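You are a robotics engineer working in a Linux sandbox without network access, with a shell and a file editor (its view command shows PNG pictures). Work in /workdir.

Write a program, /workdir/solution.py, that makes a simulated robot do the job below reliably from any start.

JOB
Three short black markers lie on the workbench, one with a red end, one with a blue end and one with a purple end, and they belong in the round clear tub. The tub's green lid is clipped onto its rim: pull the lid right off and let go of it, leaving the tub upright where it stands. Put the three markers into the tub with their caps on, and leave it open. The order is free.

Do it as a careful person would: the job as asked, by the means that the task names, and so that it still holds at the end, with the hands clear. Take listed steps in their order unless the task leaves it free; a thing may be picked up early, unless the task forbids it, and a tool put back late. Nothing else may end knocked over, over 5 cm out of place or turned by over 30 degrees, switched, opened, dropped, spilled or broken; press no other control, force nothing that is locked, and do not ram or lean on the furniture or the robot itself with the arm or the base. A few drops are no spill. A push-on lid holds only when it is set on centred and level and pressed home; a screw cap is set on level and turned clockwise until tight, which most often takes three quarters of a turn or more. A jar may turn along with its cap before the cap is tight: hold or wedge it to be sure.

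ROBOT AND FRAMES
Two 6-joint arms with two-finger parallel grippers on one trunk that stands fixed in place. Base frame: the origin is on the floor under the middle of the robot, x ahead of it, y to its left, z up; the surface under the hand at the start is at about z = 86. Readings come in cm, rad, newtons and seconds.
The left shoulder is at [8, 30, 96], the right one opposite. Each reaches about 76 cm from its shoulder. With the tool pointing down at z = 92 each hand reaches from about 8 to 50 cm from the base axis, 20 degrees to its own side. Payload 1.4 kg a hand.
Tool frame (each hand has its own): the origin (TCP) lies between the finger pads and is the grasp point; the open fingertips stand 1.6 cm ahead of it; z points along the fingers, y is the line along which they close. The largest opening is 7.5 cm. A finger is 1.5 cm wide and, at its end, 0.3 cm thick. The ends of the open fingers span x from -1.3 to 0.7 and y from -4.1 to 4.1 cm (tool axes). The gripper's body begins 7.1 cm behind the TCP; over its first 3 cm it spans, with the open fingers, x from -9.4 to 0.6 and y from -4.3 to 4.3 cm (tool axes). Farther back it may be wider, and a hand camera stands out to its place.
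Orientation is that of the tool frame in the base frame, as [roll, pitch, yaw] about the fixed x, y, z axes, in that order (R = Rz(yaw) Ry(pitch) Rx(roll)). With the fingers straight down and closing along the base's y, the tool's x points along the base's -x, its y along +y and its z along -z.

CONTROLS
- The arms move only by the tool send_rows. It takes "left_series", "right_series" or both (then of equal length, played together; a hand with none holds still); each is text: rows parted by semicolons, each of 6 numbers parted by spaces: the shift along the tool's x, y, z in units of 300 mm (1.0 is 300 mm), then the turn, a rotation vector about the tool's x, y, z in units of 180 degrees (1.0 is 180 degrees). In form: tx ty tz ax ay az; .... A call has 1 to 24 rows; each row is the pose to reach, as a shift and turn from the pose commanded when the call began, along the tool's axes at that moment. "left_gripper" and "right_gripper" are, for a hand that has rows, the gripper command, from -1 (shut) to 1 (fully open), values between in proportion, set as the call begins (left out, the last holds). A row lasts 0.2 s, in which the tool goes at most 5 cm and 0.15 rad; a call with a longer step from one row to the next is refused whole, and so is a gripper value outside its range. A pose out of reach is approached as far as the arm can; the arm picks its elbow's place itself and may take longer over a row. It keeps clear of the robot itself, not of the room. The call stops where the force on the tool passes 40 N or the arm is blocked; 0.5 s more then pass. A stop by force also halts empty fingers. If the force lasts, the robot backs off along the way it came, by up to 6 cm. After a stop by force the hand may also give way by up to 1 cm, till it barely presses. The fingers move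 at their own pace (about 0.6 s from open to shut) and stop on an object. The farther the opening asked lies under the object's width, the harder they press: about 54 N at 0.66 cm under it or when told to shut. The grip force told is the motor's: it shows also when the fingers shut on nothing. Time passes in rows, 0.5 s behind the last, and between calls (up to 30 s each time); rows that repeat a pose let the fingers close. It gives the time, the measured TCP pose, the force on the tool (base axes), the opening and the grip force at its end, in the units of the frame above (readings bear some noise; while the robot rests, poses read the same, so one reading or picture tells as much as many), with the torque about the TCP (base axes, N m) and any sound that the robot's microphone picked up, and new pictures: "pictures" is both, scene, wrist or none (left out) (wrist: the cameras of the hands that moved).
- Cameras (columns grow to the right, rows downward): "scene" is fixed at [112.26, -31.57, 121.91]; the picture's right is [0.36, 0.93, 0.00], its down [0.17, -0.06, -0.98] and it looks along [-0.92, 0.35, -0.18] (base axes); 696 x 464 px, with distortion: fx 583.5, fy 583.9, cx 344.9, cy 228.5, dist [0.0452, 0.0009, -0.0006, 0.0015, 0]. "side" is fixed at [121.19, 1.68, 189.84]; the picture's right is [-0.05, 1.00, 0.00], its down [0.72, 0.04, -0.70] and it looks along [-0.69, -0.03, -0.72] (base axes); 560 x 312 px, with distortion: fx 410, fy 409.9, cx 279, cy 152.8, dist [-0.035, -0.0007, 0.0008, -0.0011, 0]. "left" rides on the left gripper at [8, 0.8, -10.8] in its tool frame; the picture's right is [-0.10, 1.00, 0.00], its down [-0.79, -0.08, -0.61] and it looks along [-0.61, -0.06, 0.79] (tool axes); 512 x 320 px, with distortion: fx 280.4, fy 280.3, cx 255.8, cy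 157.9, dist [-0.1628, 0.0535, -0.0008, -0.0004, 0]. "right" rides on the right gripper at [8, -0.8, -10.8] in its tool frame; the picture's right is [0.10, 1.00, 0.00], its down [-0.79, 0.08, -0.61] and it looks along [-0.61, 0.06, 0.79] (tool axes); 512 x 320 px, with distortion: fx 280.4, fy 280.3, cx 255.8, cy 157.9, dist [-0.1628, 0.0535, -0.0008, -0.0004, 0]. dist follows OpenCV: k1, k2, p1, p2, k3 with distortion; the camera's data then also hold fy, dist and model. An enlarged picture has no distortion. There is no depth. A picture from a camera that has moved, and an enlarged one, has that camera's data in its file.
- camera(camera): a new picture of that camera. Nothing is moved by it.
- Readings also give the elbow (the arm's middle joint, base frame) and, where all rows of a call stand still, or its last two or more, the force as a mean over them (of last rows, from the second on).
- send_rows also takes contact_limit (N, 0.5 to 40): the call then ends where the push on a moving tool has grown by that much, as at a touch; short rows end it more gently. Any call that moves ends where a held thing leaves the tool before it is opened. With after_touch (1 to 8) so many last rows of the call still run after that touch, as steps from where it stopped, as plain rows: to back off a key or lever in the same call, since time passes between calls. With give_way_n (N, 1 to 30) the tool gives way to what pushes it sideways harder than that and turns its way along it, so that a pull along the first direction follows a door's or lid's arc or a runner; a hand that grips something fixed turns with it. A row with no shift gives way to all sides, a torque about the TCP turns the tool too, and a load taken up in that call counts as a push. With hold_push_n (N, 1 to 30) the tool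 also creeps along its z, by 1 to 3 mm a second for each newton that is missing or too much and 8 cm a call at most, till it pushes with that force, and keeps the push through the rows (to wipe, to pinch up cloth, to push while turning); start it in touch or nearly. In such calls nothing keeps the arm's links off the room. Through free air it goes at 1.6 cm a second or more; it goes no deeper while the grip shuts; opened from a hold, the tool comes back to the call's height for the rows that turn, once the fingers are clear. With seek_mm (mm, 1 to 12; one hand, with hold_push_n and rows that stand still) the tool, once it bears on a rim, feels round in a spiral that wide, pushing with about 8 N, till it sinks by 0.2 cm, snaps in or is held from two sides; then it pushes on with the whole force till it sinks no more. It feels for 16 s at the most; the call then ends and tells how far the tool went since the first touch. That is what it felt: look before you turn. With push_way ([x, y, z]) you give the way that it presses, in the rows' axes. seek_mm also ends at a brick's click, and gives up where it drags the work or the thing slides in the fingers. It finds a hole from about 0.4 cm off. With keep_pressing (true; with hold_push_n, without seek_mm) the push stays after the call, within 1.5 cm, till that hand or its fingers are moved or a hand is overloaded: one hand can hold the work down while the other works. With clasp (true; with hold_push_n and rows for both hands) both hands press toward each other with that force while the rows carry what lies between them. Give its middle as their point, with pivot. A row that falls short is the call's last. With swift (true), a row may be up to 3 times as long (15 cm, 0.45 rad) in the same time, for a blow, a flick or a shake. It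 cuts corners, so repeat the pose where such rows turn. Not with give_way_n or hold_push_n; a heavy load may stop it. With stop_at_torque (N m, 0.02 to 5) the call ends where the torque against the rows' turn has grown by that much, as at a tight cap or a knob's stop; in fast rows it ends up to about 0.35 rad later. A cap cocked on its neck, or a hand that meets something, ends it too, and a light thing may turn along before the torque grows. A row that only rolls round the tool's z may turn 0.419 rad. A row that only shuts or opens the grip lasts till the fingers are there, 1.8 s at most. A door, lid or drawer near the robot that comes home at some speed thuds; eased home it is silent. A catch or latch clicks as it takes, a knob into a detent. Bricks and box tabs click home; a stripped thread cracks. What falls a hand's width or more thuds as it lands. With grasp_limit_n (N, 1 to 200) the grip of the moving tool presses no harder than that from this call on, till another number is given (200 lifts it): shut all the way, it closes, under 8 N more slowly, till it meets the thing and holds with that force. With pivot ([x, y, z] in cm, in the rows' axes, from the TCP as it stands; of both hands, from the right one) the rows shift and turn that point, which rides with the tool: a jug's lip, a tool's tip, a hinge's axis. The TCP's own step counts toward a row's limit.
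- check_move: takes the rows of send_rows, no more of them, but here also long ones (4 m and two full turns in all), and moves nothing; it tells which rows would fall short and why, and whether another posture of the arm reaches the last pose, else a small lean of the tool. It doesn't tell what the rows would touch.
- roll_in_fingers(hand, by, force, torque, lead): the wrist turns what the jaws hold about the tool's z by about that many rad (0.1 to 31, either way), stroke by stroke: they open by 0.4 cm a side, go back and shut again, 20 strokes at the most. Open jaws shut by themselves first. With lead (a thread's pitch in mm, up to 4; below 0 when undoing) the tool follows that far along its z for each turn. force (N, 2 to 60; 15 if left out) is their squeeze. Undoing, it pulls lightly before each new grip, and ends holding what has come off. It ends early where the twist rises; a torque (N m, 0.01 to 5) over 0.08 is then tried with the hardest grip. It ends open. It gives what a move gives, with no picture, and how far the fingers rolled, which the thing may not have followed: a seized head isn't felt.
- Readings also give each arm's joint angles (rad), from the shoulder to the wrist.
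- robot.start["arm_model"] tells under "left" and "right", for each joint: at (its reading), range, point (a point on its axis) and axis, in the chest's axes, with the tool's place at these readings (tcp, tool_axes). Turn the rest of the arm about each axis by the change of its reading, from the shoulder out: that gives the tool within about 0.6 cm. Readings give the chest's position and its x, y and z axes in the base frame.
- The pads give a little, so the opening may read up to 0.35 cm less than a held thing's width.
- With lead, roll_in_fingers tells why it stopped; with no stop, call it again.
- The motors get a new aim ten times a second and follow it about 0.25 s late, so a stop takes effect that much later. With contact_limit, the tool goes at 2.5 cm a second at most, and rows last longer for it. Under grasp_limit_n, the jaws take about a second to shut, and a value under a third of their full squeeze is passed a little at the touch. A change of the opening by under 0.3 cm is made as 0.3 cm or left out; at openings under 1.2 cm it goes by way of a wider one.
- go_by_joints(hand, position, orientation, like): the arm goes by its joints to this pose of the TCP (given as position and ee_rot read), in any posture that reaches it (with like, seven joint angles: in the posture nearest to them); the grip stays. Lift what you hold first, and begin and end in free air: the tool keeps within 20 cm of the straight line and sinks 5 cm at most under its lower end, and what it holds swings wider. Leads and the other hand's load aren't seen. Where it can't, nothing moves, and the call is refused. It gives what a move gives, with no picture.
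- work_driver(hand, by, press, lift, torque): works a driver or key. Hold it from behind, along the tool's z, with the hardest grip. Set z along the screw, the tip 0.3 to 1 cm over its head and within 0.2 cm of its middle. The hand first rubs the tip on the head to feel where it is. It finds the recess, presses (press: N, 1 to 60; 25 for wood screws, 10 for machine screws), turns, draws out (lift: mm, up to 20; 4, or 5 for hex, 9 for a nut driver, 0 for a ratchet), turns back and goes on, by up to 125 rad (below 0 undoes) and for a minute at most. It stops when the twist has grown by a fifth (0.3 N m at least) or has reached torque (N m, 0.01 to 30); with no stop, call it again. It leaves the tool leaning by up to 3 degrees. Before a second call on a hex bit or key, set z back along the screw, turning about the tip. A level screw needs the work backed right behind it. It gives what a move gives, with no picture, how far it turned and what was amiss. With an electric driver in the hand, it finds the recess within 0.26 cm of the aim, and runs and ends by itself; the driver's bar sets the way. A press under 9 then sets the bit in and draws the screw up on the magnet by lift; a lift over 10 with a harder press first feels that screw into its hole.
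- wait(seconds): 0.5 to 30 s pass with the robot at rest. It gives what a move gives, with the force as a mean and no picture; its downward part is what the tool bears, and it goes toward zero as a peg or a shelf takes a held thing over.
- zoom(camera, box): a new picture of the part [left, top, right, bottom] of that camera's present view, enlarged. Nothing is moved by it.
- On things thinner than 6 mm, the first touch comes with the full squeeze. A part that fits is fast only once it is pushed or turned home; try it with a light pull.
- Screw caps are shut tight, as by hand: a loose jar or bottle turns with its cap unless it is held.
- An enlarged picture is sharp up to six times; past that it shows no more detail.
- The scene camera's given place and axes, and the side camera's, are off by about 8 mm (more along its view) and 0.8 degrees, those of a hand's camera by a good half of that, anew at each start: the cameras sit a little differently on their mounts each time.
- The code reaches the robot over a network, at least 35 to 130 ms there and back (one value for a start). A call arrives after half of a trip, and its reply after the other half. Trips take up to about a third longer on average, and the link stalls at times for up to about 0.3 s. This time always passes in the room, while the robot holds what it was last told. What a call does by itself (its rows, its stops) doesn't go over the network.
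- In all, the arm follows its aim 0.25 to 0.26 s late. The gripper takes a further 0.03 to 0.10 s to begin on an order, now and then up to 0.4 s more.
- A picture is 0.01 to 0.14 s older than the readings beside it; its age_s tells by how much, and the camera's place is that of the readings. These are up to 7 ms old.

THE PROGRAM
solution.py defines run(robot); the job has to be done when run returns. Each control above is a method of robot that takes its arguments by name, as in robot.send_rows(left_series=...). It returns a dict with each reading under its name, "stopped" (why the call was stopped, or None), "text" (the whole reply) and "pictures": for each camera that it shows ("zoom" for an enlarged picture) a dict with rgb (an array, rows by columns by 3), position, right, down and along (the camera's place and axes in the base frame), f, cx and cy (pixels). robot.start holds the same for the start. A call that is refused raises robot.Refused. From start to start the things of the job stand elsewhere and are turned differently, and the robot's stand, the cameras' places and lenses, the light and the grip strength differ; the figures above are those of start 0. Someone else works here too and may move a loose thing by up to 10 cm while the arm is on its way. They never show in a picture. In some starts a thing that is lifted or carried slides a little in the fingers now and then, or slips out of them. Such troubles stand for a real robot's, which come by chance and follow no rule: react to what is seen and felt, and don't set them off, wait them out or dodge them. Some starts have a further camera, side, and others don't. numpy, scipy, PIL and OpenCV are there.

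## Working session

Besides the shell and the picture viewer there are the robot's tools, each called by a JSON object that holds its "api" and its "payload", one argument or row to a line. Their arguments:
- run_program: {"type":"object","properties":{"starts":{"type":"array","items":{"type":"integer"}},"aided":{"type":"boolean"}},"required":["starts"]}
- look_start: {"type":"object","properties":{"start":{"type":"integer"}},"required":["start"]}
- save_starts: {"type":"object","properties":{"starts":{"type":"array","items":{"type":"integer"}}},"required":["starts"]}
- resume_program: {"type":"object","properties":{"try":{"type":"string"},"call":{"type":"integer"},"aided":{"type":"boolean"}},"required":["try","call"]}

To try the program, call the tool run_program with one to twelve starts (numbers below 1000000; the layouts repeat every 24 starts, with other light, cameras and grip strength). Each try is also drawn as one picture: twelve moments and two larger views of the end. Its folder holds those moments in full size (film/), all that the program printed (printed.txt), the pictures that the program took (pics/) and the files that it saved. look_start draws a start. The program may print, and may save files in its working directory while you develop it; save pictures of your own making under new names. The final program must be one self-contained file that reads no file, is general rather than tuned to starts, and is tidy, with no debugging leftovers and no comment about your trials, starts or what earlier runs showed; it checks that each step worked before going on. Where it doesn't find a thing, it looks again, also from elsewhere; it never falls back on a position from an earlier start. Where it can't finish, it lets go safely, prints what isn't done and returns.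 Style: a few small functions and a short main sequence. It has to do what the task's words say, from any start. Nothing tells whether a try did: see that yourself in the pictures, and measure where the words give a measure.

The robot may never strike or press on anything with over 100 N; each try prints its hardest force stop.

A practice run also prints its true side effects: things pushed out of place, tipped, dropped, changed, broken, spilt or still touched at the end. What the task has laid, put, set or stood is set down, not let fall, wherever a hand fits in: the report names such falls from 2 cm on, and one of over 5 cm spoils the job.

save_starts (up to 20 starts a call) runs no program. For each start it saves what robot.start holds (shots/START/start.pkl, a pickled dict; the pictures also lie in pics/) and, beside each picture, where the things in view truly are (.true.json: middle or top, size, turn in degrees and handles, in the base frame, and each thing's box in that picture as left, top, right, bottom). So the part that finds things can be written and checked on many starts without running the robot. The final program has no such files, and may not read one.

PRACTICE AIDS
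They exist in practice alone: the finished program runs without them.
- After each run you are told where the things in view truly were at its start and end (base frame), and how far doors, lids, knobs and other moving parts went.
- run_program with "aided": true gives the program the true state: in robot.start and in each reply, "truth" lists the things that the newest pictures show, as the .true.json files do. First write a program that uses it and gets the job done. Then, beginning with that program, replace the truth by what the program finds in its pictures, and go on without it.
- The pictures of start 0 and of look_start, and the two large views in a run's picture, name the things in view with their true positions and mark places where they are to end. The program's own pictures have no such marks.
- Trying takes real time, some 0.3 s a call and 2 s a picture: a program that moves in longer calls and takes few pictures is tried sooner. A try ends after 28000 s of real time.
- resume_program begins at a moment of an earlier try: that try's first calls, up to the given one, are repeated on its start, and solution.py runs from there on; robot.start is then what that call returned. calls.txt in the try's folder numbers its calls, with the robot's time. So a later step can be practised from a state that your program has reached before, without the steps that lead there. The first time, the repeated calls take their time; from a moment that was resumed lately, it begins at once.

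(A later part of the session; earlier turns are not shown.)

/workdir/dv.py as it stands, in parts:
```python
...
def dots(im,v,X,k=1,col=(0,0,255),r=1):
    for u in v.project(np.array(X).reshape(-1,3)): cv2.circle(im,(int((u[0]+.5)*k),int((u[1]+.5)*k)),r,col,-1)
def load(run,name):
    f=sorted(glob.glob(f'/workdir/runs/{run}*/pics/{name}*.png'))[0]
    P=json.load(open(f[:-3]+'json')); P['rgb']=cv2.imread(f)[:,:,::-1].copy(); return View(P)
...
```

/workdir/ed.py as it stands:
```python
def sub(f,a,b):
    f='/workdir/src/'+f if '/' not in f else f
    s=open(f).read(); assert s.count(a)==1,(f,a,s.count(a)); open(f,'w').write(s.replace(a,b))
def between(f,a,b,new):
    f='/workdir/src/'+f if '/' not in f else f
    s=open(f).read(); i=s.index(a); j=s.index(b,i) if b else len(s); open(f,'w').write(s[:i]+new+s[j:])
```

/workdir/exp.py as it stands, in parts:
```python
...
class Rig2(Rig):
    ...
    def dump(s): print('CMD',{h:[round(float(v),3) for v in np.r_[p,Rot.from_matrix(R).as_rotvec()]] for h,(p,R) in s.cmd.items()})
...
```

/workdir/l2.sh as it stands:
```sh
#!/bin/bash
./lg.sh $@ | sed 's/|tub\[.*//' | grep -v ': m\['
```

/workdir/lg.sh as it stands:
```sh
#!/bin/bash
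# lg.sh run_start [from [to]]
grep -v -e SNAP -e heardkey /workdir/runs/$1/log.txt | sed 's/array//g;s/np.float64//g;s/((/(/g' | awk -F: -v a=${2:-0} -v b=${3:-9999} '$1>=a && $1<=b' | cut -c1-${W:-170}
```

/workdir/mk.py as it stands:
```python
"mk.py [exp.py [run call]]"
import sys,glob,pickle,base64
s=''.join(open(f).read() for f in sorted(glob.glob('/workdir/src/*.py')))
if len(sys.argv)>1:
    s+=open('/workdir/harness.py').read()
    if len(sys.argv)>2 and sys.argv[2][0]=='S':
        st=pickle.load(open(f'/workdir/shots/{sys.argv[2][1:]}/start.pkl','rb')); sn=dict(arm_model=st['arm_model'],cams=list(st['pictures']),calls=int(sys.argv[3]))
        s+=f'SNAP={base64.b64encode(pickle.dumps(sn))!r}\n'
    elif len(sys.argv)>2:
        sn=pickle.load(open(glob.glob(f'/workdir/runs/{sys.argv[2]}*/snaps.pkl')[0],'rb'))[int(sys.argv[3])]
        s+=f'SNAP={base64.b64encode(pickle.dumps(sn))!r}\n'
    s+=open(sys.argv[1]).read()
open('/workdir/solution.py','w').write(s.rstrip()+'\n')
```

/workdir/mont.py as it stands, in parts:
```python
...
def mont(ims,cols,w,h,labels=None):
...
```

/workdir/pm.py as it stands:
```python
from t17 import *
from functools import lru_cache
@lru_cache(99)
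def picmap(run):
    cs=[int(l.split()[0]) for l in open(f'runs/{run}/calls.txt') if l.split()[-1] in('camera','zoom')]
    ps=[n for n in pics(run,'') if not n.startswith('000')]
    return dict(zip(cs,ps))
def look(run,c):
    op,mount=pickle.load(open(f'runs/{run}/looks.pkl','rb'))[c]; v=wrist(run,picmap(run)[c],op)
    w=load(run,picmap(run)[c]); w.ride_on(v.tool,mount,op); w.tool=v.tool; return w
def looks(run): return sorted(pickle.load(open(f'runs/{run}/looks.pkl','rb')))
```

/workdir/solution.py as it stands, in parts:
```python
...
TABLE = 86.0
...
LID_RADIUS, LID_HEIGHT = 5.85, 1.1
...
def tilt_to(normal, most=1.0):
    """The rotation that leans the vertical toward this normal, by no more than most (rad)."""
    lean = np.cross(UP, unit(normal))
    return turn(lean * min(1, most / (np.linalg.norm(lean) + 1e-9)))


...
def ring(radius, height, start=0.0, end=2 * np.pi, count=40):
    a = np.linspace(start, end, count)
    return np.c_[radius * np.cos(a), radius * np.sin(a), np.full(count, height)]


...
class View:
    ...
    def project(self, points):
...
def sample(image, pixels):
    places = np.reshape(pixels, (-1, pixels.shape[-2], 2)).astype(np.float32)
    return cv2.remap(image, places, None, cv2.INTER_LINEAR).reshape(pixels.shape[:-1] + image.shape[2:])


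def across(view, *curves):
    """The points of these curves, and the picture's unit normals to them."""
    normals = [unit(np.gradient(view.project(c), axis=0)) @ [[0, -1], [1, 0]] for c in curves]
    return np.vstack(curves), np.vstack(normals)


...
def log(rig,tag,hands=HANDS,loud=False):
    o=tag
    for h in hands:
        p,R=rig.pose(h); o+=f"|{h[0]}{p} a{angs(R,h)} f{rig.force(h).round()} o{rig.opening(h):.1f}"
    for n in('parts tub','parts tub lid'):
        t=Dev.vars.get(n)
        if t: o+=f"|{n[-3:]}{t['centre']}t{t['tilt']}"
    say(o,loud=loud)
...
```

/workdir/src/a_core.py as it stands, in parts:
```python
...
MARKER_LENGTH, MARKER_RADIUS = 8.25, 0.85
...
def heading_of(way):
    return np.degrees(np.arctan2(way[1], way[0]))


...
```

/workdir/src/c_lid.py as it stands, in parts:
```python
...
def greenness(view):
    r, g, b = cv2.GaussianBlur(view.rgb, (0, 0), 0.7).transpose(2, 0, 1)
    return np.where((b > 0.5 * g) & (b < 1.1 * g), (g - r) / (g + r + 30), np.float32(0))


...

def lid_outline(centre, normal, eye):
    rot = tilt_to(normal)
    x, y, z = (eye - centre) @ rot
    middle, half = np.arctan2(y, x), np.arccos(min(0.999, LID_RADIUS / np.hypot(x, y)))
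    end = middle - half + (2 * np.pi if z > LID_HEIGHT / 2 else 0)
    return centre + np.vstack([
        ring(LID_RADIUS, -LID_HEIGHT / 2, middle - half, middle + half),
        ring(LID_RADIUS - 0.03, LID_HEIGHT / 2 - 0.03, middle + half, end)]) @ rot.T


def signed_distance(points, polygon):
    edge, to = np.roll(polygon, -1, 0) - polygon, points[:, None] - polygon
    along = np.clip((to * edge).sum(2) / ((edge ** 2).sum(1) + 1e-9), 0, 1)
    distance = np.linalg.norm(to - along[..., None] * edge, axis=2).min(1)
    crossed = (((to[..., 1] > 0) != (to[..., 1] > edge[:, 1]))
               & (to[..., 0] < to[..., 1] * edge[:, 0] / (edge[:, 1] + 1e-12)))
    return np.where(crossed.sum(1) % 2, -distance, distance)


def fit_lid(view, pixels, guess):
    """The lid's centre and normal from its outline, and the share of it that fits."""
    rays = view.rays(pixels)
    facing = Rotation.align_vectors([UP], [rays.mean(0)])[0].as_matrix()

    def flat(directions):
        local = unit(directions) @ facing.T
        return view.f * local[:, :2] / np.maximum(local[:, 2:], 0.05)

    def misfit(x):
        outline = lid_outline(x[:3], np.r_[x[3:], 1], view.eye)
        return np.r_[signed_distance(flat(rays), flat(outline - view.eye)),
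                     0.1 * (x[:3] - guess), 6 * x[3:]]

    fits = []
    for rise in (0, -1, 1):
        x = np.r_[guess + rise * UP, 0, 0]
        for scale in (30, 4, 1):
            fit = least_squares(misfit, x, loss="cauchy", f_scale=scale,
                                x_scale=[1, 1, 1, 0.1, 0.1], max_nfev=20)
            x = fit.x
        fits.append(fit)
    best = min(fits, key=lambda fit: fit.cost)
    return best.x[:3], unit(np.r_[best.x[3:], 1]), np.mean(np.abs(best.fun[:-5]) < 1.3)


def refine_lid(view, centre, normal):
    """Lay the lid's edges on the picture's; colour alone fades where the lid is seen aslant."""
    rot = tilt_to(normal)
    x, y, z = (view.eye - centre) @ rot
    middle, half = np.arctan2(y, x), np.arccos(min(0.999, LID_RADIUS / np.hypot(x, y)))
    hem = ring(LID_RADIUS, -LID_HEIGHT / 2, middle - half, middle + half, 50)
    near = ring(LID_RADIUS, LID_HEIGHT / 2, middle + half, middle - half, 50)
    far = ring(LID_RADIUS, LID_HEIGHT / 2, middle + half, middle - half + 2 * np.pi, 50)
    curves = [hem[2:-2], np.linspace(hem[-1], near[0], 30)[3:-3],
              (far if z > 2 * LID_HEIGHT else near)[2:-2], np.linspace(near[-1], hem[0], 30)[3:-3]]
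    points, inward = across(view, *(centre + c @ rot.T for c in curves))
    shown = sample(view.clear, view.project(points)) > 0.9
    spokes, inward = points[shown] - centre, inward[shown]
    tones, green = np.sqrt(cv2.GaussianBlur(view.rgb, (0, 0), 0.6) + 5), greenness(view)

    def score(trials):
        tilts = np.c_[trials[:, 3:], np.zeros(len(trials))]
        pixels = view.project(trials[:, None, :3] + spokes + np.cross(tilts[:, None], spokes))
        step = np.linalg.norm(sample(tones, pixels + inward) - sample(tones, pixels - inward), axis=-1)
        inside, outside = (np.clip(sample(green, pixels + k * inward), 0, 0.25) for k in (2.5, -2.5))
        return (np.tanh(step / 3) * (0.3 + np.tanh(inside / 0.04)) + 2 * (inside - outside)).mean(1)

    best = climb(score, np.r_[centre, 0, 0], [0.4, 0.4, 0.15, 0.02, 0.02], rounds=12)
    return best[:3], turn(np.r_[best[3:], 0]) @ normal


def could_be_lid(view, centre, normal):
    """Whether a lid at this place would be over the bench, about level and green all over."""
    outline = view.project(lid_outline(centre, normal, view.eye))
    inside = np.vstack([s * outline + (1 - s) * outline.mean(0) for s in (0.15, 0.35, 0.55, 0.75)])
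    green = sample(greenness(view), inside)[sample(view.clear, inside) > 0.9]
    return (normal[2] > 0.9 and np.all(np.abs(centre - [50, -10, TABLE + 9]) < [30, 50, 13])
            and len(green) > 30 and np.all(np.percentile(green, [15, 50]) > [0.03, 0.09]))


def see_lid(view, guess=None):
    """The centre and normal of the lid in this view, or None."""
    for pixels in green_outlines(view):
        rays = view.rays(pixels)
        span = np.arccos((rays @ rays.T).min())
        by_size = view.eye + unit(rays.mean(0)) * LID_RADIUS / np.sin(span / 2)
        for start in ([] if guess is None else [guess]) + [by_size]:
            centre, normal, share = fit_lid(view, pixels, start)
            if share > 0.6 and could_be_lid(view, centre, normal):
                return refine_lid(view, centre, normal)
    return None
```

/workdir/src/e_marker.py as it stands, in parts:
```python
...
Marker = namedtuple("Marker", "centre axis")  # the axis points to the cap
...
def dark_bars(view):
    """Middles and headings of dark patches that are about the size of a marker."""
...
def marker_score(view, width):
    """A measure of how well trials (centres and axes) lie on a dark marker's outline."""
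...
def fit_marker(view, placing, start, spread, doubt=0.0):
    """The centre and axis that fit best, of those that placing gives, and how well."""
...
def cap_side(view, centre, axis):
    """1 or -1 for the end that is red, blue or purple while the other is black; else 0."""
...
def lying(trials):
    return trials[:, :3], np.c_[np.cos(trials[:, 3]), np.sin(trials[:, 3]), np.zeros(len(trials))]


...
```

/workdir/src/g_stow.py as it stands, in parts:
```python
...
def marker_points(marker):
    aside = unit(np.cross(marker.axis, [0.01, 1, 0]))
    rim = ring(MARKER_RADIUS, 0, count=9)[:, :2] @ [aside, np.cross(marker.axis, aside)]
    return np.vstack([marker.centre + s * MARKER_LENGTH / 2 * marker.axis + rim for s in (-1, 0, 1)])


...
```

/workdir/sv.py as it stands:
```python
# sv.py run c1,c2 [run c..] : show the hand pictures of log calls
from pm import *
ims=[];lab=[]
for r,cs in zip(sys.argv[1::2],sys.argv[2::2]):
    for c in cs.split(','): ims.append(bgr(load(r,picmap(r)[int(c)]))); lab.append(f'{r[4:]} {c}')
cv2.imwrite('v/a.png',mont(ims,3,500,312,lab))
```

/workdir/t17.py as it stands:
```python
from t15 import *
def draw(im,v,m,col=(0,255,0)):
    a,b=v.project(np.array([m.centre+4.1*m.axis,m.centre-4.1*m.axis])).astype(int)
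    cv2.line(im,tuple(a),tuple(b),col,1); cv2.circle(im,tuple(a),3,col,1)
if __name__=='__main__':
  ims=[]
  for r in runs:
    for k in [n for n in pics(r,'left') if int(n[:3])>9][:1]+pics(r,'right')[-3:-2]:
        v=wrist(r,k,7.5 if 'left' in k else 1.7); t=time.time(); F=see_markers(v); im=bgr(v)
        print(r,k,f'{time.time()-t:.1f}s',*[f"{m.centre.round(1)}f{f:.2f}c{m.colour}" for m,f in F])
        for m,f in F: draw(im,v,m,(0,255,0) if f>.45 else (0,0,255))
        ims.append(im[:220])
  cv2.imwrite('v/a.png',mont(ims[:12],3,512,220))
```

```bash
cd /workdir && cp src/c_lid.py /tmp/c_lid_old.py && cp solution.py /tmp/x && python mk.py && cp solution.py old_sol.py && cat > /tmp/p.py <<'EOF'
import sys; sys.path.insert(0,'/workdir')
from ed import sub, between
between('c_lid.py','def lid_outline','def signed_distance','''def lid_edges(centre, normal, eye):
    """The lid's hem, the near edge of its top and the edge that bounds it above, seen from the eye."""
    rot = tilt_to(normal)
    x, y, z = (eye - centre) @ rot
    middle, half = np.arctan2(y, x), np.arccos(min(0.999, LID_RADIUS / np.hypot(x, y)))
    hem = ring(LID_RADIUS, -LID_HEIGHT / 2, middle - half, middle + half)
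    near, far = (ring(LID_RADIUS - 0.02, LID_HEIGHT / 2 - 0.02, middle + half, middle - half + more)
                 for more in (0, 2 * np.pi * (z > LID_HEIGHT / 2)))
    return centre + np.array([hem, near, far]) @ rot.T


''')
sub('c_lid.py','''    """The lid's centre and normal from its outline, and the share of it that fits."""''','''    """The lid's centre and normal from a green outline, and the share of it that fits.
    Where glare whitens the lid's top, the green ends at the skirt."""''')
sub('c_lid.py','''        outline = lid_outline(x[:3], np.r_[x[3:], 1], view.eye)
        return np.r_[signed_distance(flat(rays), flat(outline - view.eye)),
                     0.1 * (x[:3] - guess), 6 * x[3:]]
''','''        hem, near, far = map(flat, lid_edges(x[:3], np.r_[x[3:], 1], view.eye) - view.eye)
        whole, skirt = (signed_distance(flat(rays), np.vstack([hem, top])) for top in (far, near))
        skirt = np.hypot(skirt, 0.6)
        return np.r_[np.where(np.abs(whole) < skirt, whole, skirt), 0.1 * (x[:3] - guess), 6 * x[3:]]
''')
between('c_lid.py','''    rot = tilt_to(normal)
    x, y, z = (view.eye - centre) @ rot''','''    shown = sample(view.clear, view.project(points))''','''    hem, near, far = lid_edges(centre, normal, view.eye)
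    curves = [hem, np.linspace(hem[-1], near[0], 24), near, np.linspace(near[-1], hem[0], 24)]
    if (view.eye - centre) @ normal > 2 * LID_HEIGHT:
        curves.append(far)
    points, inward = across(view, *(curve[2:-2] for curve in curves))
''')
between('c_lid.py','def could_be_lid','def see_lid','''def could_be_lid(view, centre, normal):
    """Whether a lid at this place would be over the bench, about level, and green on top or skirt."""
    hem, near, far = lid_edges(centre, normal, view.eye)
    for low, high in ((hem[::-1], near), (near, far)):
        pixels = view.project(np.vstack(np.linspace(low, high, 7)[2:-2]))
        green = sample(greenness(view), pixels)[sample(view.clear, pixels) > 0.9]
        if len(green) > 30 and np.all(np.percentile(green, [15, 50]) > [0.03, 0.09]):
            return normal[2] > 0.9 and np.all(np.abs(centre - [50, -10, TABLE + 9]) < [30, 50, 13])
    return False


''')
EOF
python /tmp/p.py && python mk.py && cat dv.py | head -10 && cat > t37.py <<'EOF'
from pm import *
import glob,os,re,old_sol,time
from multiprocessing import Pool
def cases(r):
    out=[];prev=None;lid=None
    for l in open(f'runs/{r}/log.txt'):
        m=re.search(r'\|lid\[(.*?)\]t(\d+)',l)
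        if m: lid=np.array([float(x) for x in m[1].split()]); tilt=int(m[2])
        m=re.match(r'(\d+): see (.*)',l)
        if m and int(m[1]) in picmap(r) and int(m[1]) in looks(r) and lid is not None and lid[2]>95 and tilt<3: out.append((r,int(m[1]),lid))
    return out
def one(a):
    r,c,T=a; v=look(r,c); g=T+np.random.default_rng(c).normal(size=3)*[1,1,.5]; t=time.time()
    n=see_lid(v,g); t=time.time()-t
    return r,c,picmap(r)[c].split('_')[1],T,v.eye,old_sol.see_lid(v,g),n,t
if __name__=='__main__':
    jobs=sum((cases(os.path.basename(d)) for d in sorted(glob.glob('runs/03[368]_*'))),[]); print(len(jobs))
    res=Pool(2).map(one,jobs,4); pickle.dump(res,open('t37.pkl','wb')); D=[]
    for r,c,h,T,eye,o,n,t in res:
        f=lambda L:None if L is None else ((L[0]-T).round(1),np.degrees(L[1][:2]).round())
        if o is None or n is None or np.linalg.norm(o[0]-n[0])>.35: print(r[4:],c,h[0],round(eye[2]-T[2]),f(o),f(n))
        else: D.append(np.r_[n[0]-o[0],np.degrees(n[1]-o[1])[:2]])
    print(np.mean(D,0),np.std(D,0),np.mean([x[-1] for x in res]))
EOF
time OMP_NUM_THREADS=1 python t37.py | sed 's/array//g'
```

```text
import glob,json,pickle,time
for f in sorted(glob.glob('/workdir/src/[a-y]_*.py')): exec(compile(open(f).read(),f,'exec'))
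from mont import mont
from truth import truth
np.set_printoptions(precision=2,suppress=True,linewidth=200)
def start(s): return pickle.load(open(f'/workdir/shots/{s}/start.pkl','rb'))
def pose_of(st,h): return np.array(st[h+'_position']),Rotation.from_euler('xyz',st[h+'_ee_rot']).as_matrix()
def bgr(v,k=1): return cv2.resize(np.clip(v.rgb[:,:,::-1],0,255).astype(np.uint8),None,fx=k,fy=k,interpolation=cv2.INTER_CUBIC)
def dots(im,v,X,k=1,col=(0,0,255),r=1):
    for u in v.project(np.array(X).reshape(-1,3)): cv2.circle(im,(int((u[0]+.5)*k),int((u[1]+.5)*k)),r,col,-1)
174
start1 15 r 18 (([0.1, 1.8, 0.5]), ([ 1., -2.])) (([0.4, 2. , 0.4]), ([-2., -1.]))
start1 56 r 17 (([ 8.9,  8.8, -6.9]), ([ -3., -21.])) (([ 3.7,  4.9, -2.6]), ([  1., -10.]))
start1 73 l 5 (([-0.7, -1.1,  0.5]), ([0., 1.])) (([-1.1, -0.4,  0.7]), ([-0.,  0.]))
start11 27 l 5 (([-0.3,  0.1,  0.6]), ([ 1., -0.])) (([-0.1, -0.2,  0.5]), ([1., 0.]))
start21 53 r 2 (([ 0.7,  0.5, -0.8]), ([2., 2.])) (([ 0.2,  0.3, -0.6]), ([0., 1.]))
start17 29 l 5 (([-1.9,  0.1,  2. ]), ([-6.,  2.])) (([-1.6, -0.3,  1.9]), ([-6.,  2.]))
start127 28 l 5 (([-4.5,  3.7,  2.5]), ([ 1., -0.])) (([-1.7,  0. ,  1.9]), ([-1.,  2.]))
start152 27 l 5 (([ 0.8, -2.2, -0.1]), ([-2.,  1.])) (([ 0.6, -1.9, -0. ]), ([-2.,  0.]))
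start152 29 l 4 (([-0. , -0.7,  0.3]), ([-0.,  1.])) (([-0.5,  0. ,  0.5]), ([-0.,  1.]))
start181 28 l 0 (([-0.5,  0.2,  0.5]), ([-2.,  1.])) (([-0.5, -0.2,  0.5]), ([-2.,  0.]))
start24 25 l 5 (([-0.7, -1.2,  0.9]), ([1., 2.])) (([-1.5,  0.1,  1.2]), ([1., 1.]))
start50 58 l 6 (([ 2.9, -5.1, -2.6]), ([-3., -8.])) (([ 2.3, -3.4, -1.5]), ([-3., -1.]))
start50 62 l 5 None (([ 1.2, -0.4, -0.7]), ([-2., -1.]))
start50 73 l 6 None (([ 2. , -2.5, -1.6]), ([-2., -6.]))
start50 82 l 5 (([ 2.9, -5.4, -2.7]), ([-3., -8.])) (([ 2.4, -3.4, -1.6]), ([-3., -1.]))
start50 87 l 2 None (([ 0.4, -0.3, -3.3]), ([ 2., -1.]))
start50 97 l 6 (([ 2.7, -4.8, -2.6]), ([-3., -9.])) (([ 2.3, -3.3, -1.5]), ([-4., -1.]))
start50 102 l 5 None (([ 1.7, -0.8, -0.3]), ([-3.,  0.]))
start50 112 l 5 None (([ 2.4, -3.7, -2.1]), ([-3., -7.]))
start50 121 l 6 (([ 2.9, -5. , -2.5]), ([-3., -7.])) (([ 2.3, -3.4, -1.5]), ([-3., -1.]))
start50 126 l 4 (([ 3.9, -4.6, -2.3]), ([ -4., -10.])) (([ 2.2, -1.5, -0.4]), ([-2.,  2.]))
start76 26 l 6 (([ 1.2, -3.6, -1.2]), ([ 1., -6.])) (([ 0.5, -2. , -0.1]), ([0., 2.]))
start76 28 l 6 None (([ 0.2, -0.8,  0. ]), ([-0., -1.]))
start76 53 l 6 (([ 1.6, -4.5, -1.5]), ([-0., -6.])) (([ 0.6, -2.2, -0.2]), ([0., 2.]))
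start76 55 l 6 None (([ 0.2, -0.6,  0. ]), ([-0., -1.]))
start76 82 l 6 (([ 1.6, -4.6, -1.7]), ([ 0., -7.])) (([ 0.6, -2.1, -0.4]), ([-0., -0.]))
[ 0.    0.    0.01 -0.2   0.  ] [0.04 0.06 0.04 0.29 0.47] 1.3447007488930363
real	2m56.011s
user	5m35.552s
sys	0m1.204s
```

```bash
cd /workdir && cat > t31.py <<'EOF'
from pm import *
from t37 import cases
ims=[];lab=[]
for r,cs in zip(sys.argv[1::2],sys.argv[2::2]):
    T={c:t for _,c,t in cases(r)}
    for c in cs.split(','):
        v=look(r,int(c)); L=see_lid(v,T.get(int(c))); im=bgr(v,2); u=np.array([256,160])
        if L:
            dots(im,v,lid_edges(L[0],L[1],v.eye)[:,::2],2); p,R=v.tool; print(c,L[0],np.degrees(L[1][:2]),'in tool',(L[0]-p)@R); u=v.project(L[0])
        x,y=np.clip(2*u.astype(int)-190,0,[1024-380,640-380])
        ims.append(im[y:y+380,x:x+380]); lab.append(f'{r[4:]} {c}')
cv2.imwrite('v/a.png',mont(ims,4,380,380,lab))
EOF
python t31.py 038_start50 58,73,62,87 038_start76 26,28 038_start127 28 038_start24 25
```

```text
58 [ 47.43 -28.52  95.26] [-3.39 -1.24] in tool [-0.79  7.65 18.07]
73 [ 47.1  -27.62  95.17] [-2.03 -6.09] in tool [-1.25  7.79 17.03]
62 [ 46.28 -25.53  96.11] [-2.53 -0.58] in tool [2.89 5.43 9.15]
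87 [ 45.48 -25.42  93.5 ] [ 1.59 -0.88] in tool [3.45 4.25 8.9 ]
26 [ 47.02 -26.69  96.61] [0.3  2.02] in tool [-1.53  6.37 17.3 ]
28 [ 46.69 -25.45  96.73] [-0.18 -1.  ] in tool [-0.51  5.79 11.82]
28 [ 55.06 -19.55  98.64] [-0.91  1.59] in tool [ 2.69  4.29 14.24]
25 [ 48.69 -11.73  97.86] [1.35 1.23] in tool [-0.76  5.46 15.52]
```

View /workdir/v/a.png

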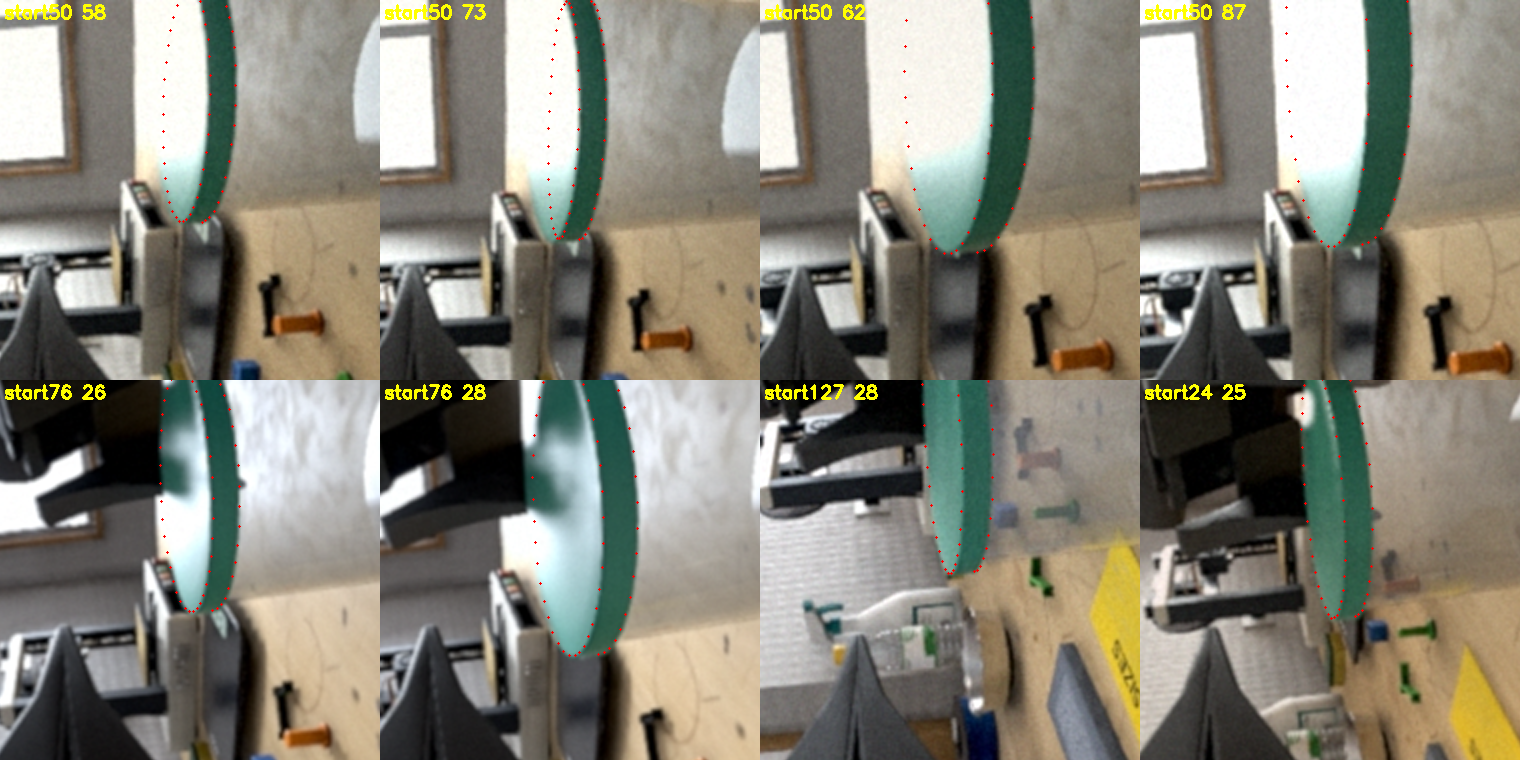

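```bash
cd /workdir && for a in "3 148 153" "3 235 240" "24 99 114" "24 155 160" "152 106 112"; do set -- $a; echo "== $1"; ./l2.sh 038_start$1 $2 $3 | cut -c1-250; done; python sv.py 038_start3 153,240 038_start24 104,114,160 038_start152 112
```

```text
== 3
148: see_markers [([53 6.7 86.3]) -1 ([50.7 5.7 86.8]))]
148: choose_grasp ([53 6.7 86.3]) ('right' -1 52 10 0))
151: see_markers [([49.7 6.2 88.2]) -3 ([50.7 5.7 86.8]))]
153: see_markers []
153: setback: the marker is not where it was
== 3
238: see_markers [([57.7 8.2 84.9]) -8 ([51.3 5.6 86.8])) ([50.4 6 88.3]) -4 ([51.3 5.6 86.8]))]
240: see_markers [([56.3 7.7 85.4]) -8 ([51.3 5.6 86.8]))]
240: setback: the marker is not where it was
== 24
99: see_tub ([51.5 -10.1 97 ]) 'true' ([50.9 -11 97 ]))
101: see_markers [([55.1 8.6 85.2]) 1 ([53.3 6 86.9])) ([50.5 -8.9 87.3]) 16 ([51.2 -10.1 87.2])) ([46.7 14.3 87.6]) 0 ([47.3 13 86.9]))]
101: choose_grasp ([46.7 14.3 87.6]) ('right' -1 56 20 10))
104: see_markers [([53.7 7 86.8]) 0 ([53.3 6 86.9])) ([51.7 16.1 85 ]) -2 ([47.3 13 86.9]))]
104: setback: the marker is not where it was
107: see_tub ([51.6 -10.2 97 ]) 'true' ([50.9 -11 97 ]))
109: see_markers [([54.2 8.1 86 ]) 1 ([53.3 6 86.9])) ([50.6 -9 87.3]) 16 ([51.2 -10.1 87.2])) ([46.8 14.4 87.4]) 0 ([47.3 13 86.9]))]
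109: choose_grasp ([54.2 8.1 86 ]) ('right' -1 52 30 0))
112: see_markers [([52.8 6.7 87.7]) 1 ([53.3 6 86.9])) ([46.6 13.5 87.9]) 1 ([47.3 13 86.9])) ([51.3 18.5 85.1]) 7 ([47.3 13 86.9]))]
114: see_markers [([47.1 13.6 87.6]) 1 ([47.3 13 86.9])) ([48.4 15.1 86.8]) 6 ([47.3 13 86.9]))]
114: setback: the marker is not where it was
== 24
156: see_markers [([47.5 11.9 87.3]) 1 ([47.3 13 86.9]))]
156: choose_grasp ([47.5 11.9 87.3]) ('right' -1 56 30 0))
160: see_markers [([52.5 17.4 84.4]) 5 ([47.3 13 86.9]))]
160: setback: the marker is not where it was
== 152
107: see_markers [([52.8 8.9 87.7]) 4 ([53.3 6 86.9])) ([46 15.4 88.1]) 4 ([47.3 13 86.9])) ([55.3 -12.5 88.1]) 10 ([55.8 -15.5 87.2]))]
107: choose_grasp ([52.8 8.9 87.7]) ('right' -1 52 30 0))
110: see_markers [([49.9 17.5 86.1]) 11 ([47.3 13 86.9])) ([52.5 7 88.4]) 5 ([53.3 6 86.9]))]
112: see_markers [([47 13.5 87.8]) 7 ([47.3 13 86.9])) ([48 14.9 87.1]) 8 ([47.3 13 86.9]))]
112: setback: the marker is not where it was
```

View /workdir/v/a.png

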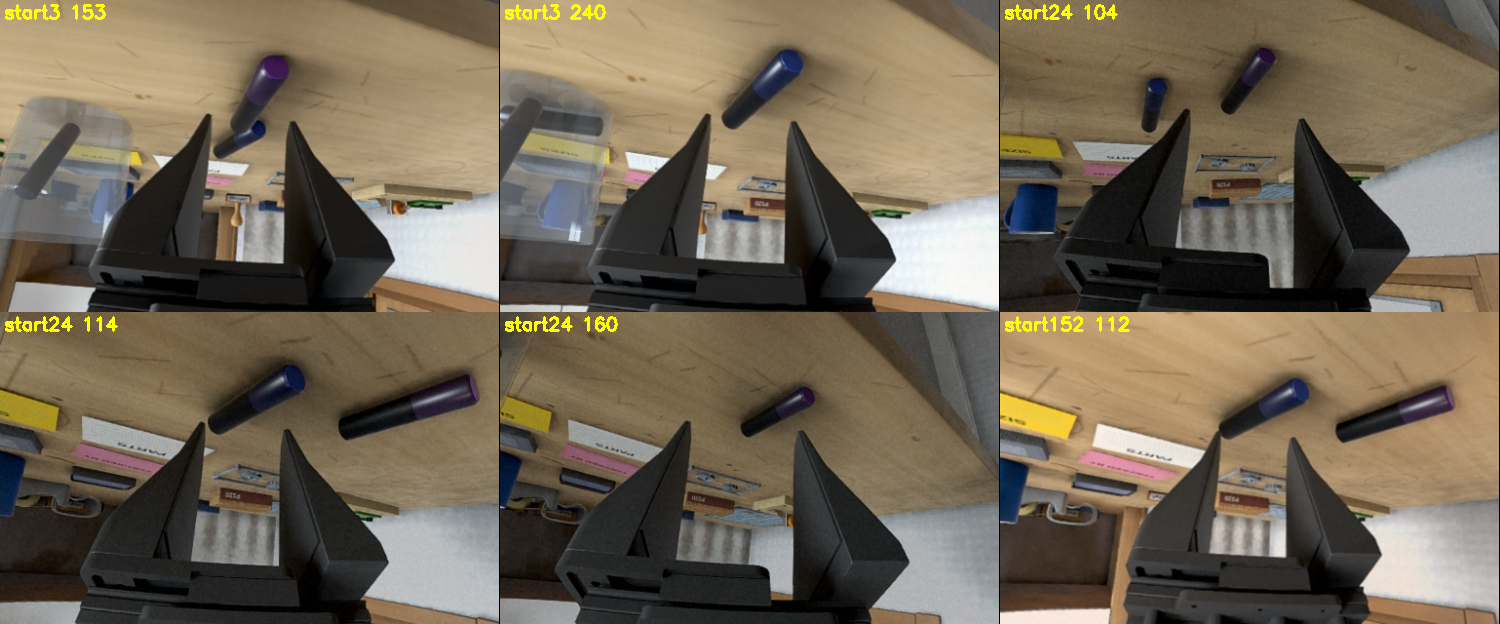

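```bash
cd /workdir && cat > /tmp/p.py <<'EOF'
import sys; sys.path.insert(0,'/workdir')
from ed import sub, between
between('e_marker.py','def lying(trials)','def see_held','''def lying(eye, trials):
    """Markers that show over these places of the bench, at these heights over it and headings."""
    rays = np.c_[trials[:, :2], np.full(len(trials), TABLE + MARKER_RADIUS)] - eye
    axes = np.c_[np.cos(trials[:, 3]), np.sin(trials[:, 3]), np.zeros(len(trials))]
    return eye + rays * (1 + trials[:, 2:3] / rays[:, 2:]), axes


def see_markers(view):
    """The markers that lie on the bench in this view."""
    found = []
    for place, heading in dark_bars(view):
        fits = [fit_marker(view, partial(lying, view.eye), [*place, height, np.radians(heading)],
                           [0.8, 0.8, 0.7, 0.1]) for height in (-1, 1.2)]
        centre, axis, fit = max(fits, key=lambda fitted: fitted[2])
        sign = fit > 0.4 and abs(centre[2] - TABLE - MARKER_RADIUS) < 5 and cap_side(view, centre, axis)
        if sign:
            found.append((fit, Marker(centre, sign * axis)))
    markers = []
    for _, marker in sorted(found, key=lambda pair: -pair[0]):
        if all(np.linalg.norm(view.project(marker.centre) - view.project(m.centre)) > 10 for m in markers):
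            markers.append(marker)
    return markers


''')
EOF
python /tmp/p.py && python mk.py && cat > t38.py <<'EOF'
from pm import *
import glob,os,re,old_sol,time
from multiprocessing import Pool
def cases(r):
    return [(r,int(m[1])) for l in open(f'runs/{r}/log.txt') if (m:=re.match(r'(\d+): see_markers',l)) and int(m[1]) in picmap(r)]
def one(a):
    r,c=a; v=look(r,c); t=time.time(); n=see_markers(v); t=time.time()-t
    f=f'/tmp/old_{r}_{c}.pkl'
    if not os.path.exists(f): pickle.dump([tuple(m) for m in old_sol.see_markers(v)],open(f,'wb'))
    o=[Marker(*m) for m in pickle.load(open(f,'rb'))]
    size=lambda m:1+.1*v.f*MARKER_RADIUS/np.linalg.norm(m.centre-v.eye)
    sc=lambda L:[(m.centre,round(float(marker_score(v,size(m))(m.centre[None],m.axis[None])[0]),2)) for m in L]
    return r,c,sc(o),sc(n),t
if __name__=='__main__':
    jobs=sum((cases(os.path.basename(d)) for d in sorted(glob.glob('runs/03[68]_*'))),[]); print(len(jobs))
    res=Pool(2).map(one,jobs,4); k=0
    for r,c,o,n,t in res:
        lone=lambda A,B:[(p.round(1),s) for p,s in A if all(np.linalg.norm(p-q)>.8 for q,_ in B)]
        k+=len(n)
        if lone(o,n) or lone(n,o): print(r[4:],c,'old',*lone(o,n),'new',*lone(n,o))
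    print(k,np.mean([x[-1] for x in res]))
EOF
time OMP_NUM_THREADS=1 python t38.py | sed 's/array//g; s/[(),]//g'
```

```text
192
start1 85 old [ 77.1 -41.4  86.3] 0.44 [ 78.6 -42.3  85.6] 0.44 new [ 76.1 -40.8  86.8] 0.45
start1 92 old [43.6 17.1 85.3] 0.45 new [43.2 16.6 85.7] 0.45
start1 127 old [41.4 14.4 87.2] 0.41 [45.  16.4 85. ] 0.36 new [40.6 13.  87.7] 0.63
start1 192 old new [ 80.6 -41.7  86. ] 0.47
start14 82 old [53.6 22.5 85.2] 0.44 new [51.2 20.8 86.3] 0.51
start14 143 old [53.1 22.9 84.3] 0.44 new
start16 76 old [58.2 -0.1 83.6] 0.65 new
start17 91 old [53.8  6.3 84. ] 0.65 new [51.4  5.  86.5] 0.64
start17 127 old [ 79.8 -44.5  87.3] 0.41 new
start101 89 old [58.2  6.2 85.6] 0.49 new [60.3  5.4 83.7] 0.51
start152 79 old [51.1 17.2 85.2] 0.4 new [53.  18.5 84.1] 0.35
start152 110 old [57.8  9.8 86.1] 0.48 new
start152 112 old [48.7 15.9 86.6] 0.49 new
start152 155 old [58.9  9.1 85.5] 0.44 new [63.5 10.2 83.8] 0.36
start24 76 old [46.4 13.5 87.8] 0.54 new [47.1 14.1 87.2] 0.55
start24 78 old [50.3 15.8 86. ] 0.4 new
start24 101 old [55.1  8.6 85.2] 0.62 new [54.4  8.3 85.8] 0.63
start24 104 old [51.6 16.  85. ] 0.42 new
start24 109 old [53.7  7.8 86.4] 0.69 new [53.   7.5 87. ] 0.69
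start24 114 old [48.4 15.1 86.8] 0.43 new
start24 153 old [46.1 13.8 88.2] 0.67 new [46.8 14.4 87.5] 0.68
start24 160 old [52.3 17.3 84.5] 0.41 new
start3 77 old [60.4 17.5 83.1] 0.48 new
start3 80 old [59.7 16.6 85.1] 0.39 new
start3 82 old [59.4  6.8 87.2] 0.47 new [58.   6.5 87.9] 0.47 [55.1 14.7 86.9] 0.43
start3 111 old [52.4 12.6 88.4] 0.68 new
start3 165 old [68.   8.  84.8] 0.42 new
start3 231 old [53.   6.4 86.8] 0.6 new [52.4  6.  87.4] 0.6
start3 238 old [57.8  8.2 84.8] 0.41 new
start3 240 old [56.3  7.7 85.4] 0.39 new [59.1  8.4 84.3] 0.39
start3 245 old [52.7  6.1 87.2] 0.62 new [54.5  7.1 85.5] 0.6
start3 251 old [51.3  4.7 87.7] 0.65 new [51.7  5.1 87.2] 0.66
start3 256 old [54.5  6.4 86.1] 0.46 new
start76 150 old [48.5 16.  85.4] 0.5 new [50.1 17.7 84.2] 0.47
start76 185 old [55.8  9.5 85.7] 0.52 new
start76 189 old [59.6  8.8 86.8] 0.54 [54.4 18.1 84.9] 0.43 new
start76 193 old [58.4  8.1 87.2] 0.52 new
start76 236 old [58.7  9.  86.2] 0.46 new
start76 241 old [57.2  8.  86.7] 0.46 new
251 1.2974955029785633
real	3m19.855s
user	6m15.314s
sys	0m1.220s
```

```bash
cd /workdir && cat > t39.py <<'EOF'
from pm import *
ims=[];lab=[]
for r,cs in zip(sys.argv[1::2],sys.argv[2::2]):
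    for c in cs.split(','):
        v=look(r,int(c)); im=bgr(v,2); print(r,c,'eye',v.eye)
        for place,h in list(dark_bars(v))[:3]:
            fits=[fit_marker(v,partial(lying,v.eye),[*place,z,np.radians(h)],[.8,.8,.7,.1]) for z in(-1,1.2,2.5)]
            print('  ',place,h,*[f'{f[0].round(1)} {heading_of(f[1]):.0f} {f[2]:.2f} c{cap_side(v,*f[:2])}|' for f in fits])
            dots(im,v,[np.r_[place,86.85]],2,(255,255,0),3)
            for f,col in zip(fits,((0,0,255),(0,255,0),(255,0,0))): dots(im,v,marker_points(Marker(*f[:2])),2,col)
        ims.append(im[20:400,260:760]); lab.append(f'{r[4:]} {c}')
cv2.imwrite('v/a.png',mont(ims,3,500,380,lab))
EOF
python t39.py 038_start24 104,160,114 038_start3 240,153 038_start76 236
```

```text
038_start24 104 eye [ 28.79   4.38 100.38]
   [53.25  7.25] 0 [52.9  6.9 87.3] 1 0.52 c-1| [53.6  7.  86.8] -0 0.54 c-1| [53.7  7.  86.7] -0 0.55 c-1|
   [50.  14.5] 10 [66.4 22.3 77.1] -4 0.46 c0| [54.9 17.4 83.2] -4 0.46 c-1| [46.5 13.8 87.7] 1 0.59 c-1|
   [75.5 -6. ] 0 [102.3 -11.6  79.4] 2 0.45 c0| [ 98.7 -10.8  80.5] 1 0.45 c0| [92.9 -9.6 82. ] -1 0.43 c0|
038_start24 160 eye [ 30.6    0.09 100.13]
   [50.  14.5] 20 [59.5 21.7 80.3] 8 0.42 c0| [59.4 21.7 80.4] 8 0.43 c0| [52.4 17.4 84.5] 5 0.44 c-1|
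   [74.75 -7.  ] 30 [ 94.4 -10.6  81.1] 37 0.27 c0| [83.9 -9.2 83.9] 35 0.28 c0| [ 91.6 -10.1  81.9] 34 0.29 c0|
   [36.   14.75] 90 [38.1 16.4 82. ] 90 0.17 c0| [34.9 12.7 89. ] 90 0.18 c0| [33.9  9.7 91.1] 90 0.17 c0|
038_start24 114 eye [40.16 -2.19 95.23]
   [57.  7.] 20 [63.6 11.  83.3] 11 0.41 c0| [63.6 11.1 83.3] 11 0.43 c0| [53.   6.5 87.4] 1 0.58 c-1|
   [48.25 16.75] 0 [47.1 13.5 87.6] 1 0.66 c-1| [47.1 13.6 87.6] 1 0.67 c-1| [47.1 13.5 87.6] 1 0.68 c-1|
   [46.75 13.25] 0 [47.1 13.5 87.6] 1 0.67 c-1| [47.1 13.5 87.6] 1 0.68 c-1| [47.  13.5 87.6] 1 0.69 c-1|
038_start3 240 eye [36.43  0.72 96.68]
   [55.   6.5] 0 [56.2  7.7 85.5] -8 0.45 c-1| [59.1  8.4 84.3] -8 0.46 c-1| [50.5  6.  87.9] -4 0.59 c-1|
   [ 75.   -17.75] 150 [ 92.6 -24.7  81.9] 156 0.22 c0| [57.7 -9.6 91.8] 155 0.29 c0| [57.7 -9.6 91.8] 155 0.29 c0|
   [ 72.25 -16.25] 160 [100.3 -33.2  79.5] 158 0.51 c0| [109.9 -36.9  81. ] 158 0.60 c0| [ 92.2 -28.8  82.3] 158 0.63 c0|
038_start3 153 eye [34.47  3.28 95.46]
   [68.5  6. ] 0 [74.   6.7 84.9] -4 0.35 c0| [73.1  6.6 85.1] -5 0.37 c0| [72.7  6.6 85.2] -5 0.39 c0|
   [50.  7.] 0 [49.9  6.1 88. ] -4 0.38 c-1| [46.9  5.6 90.1] 1 0.40 c-1| [47.1  5.7 90. ] 2 0.42 c-1|
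   [ 70.75 -15.  ] 150 [ 62.8 -10.8  88.7] 151 0.32 c0| [ 62.8 -10.8  88.7] 151 0.33 c0| [ 60.9 -10.1  89.3] 148 0.34 c0|
038_start76 236 eye [32.44  0.33 96.3 ]
   [59.25  8.5 ] 10 [58.1  8.8 86.4] 3 0.48 c-1| [58.1  8.8 86.4] 3 0.50 c-1| [58.1  8.8 86.4] 3 0.51 c-1|
   [53.25  8.25] 0 [51.5  6.8 88.4] 5 0.54 c-1| [51.5  6.8 88.4] 5 0.56 c-1| [51.4  6.8 88.4] 5 0.58 c-1|
   [67.75 41.75] 90 [65.5 40.9 87.8] 107 0.31 c0| [67.8 43.1 87.2] 100 0.31 c0| [67.7 42.9 87.2] 100 0.32 c0|
```

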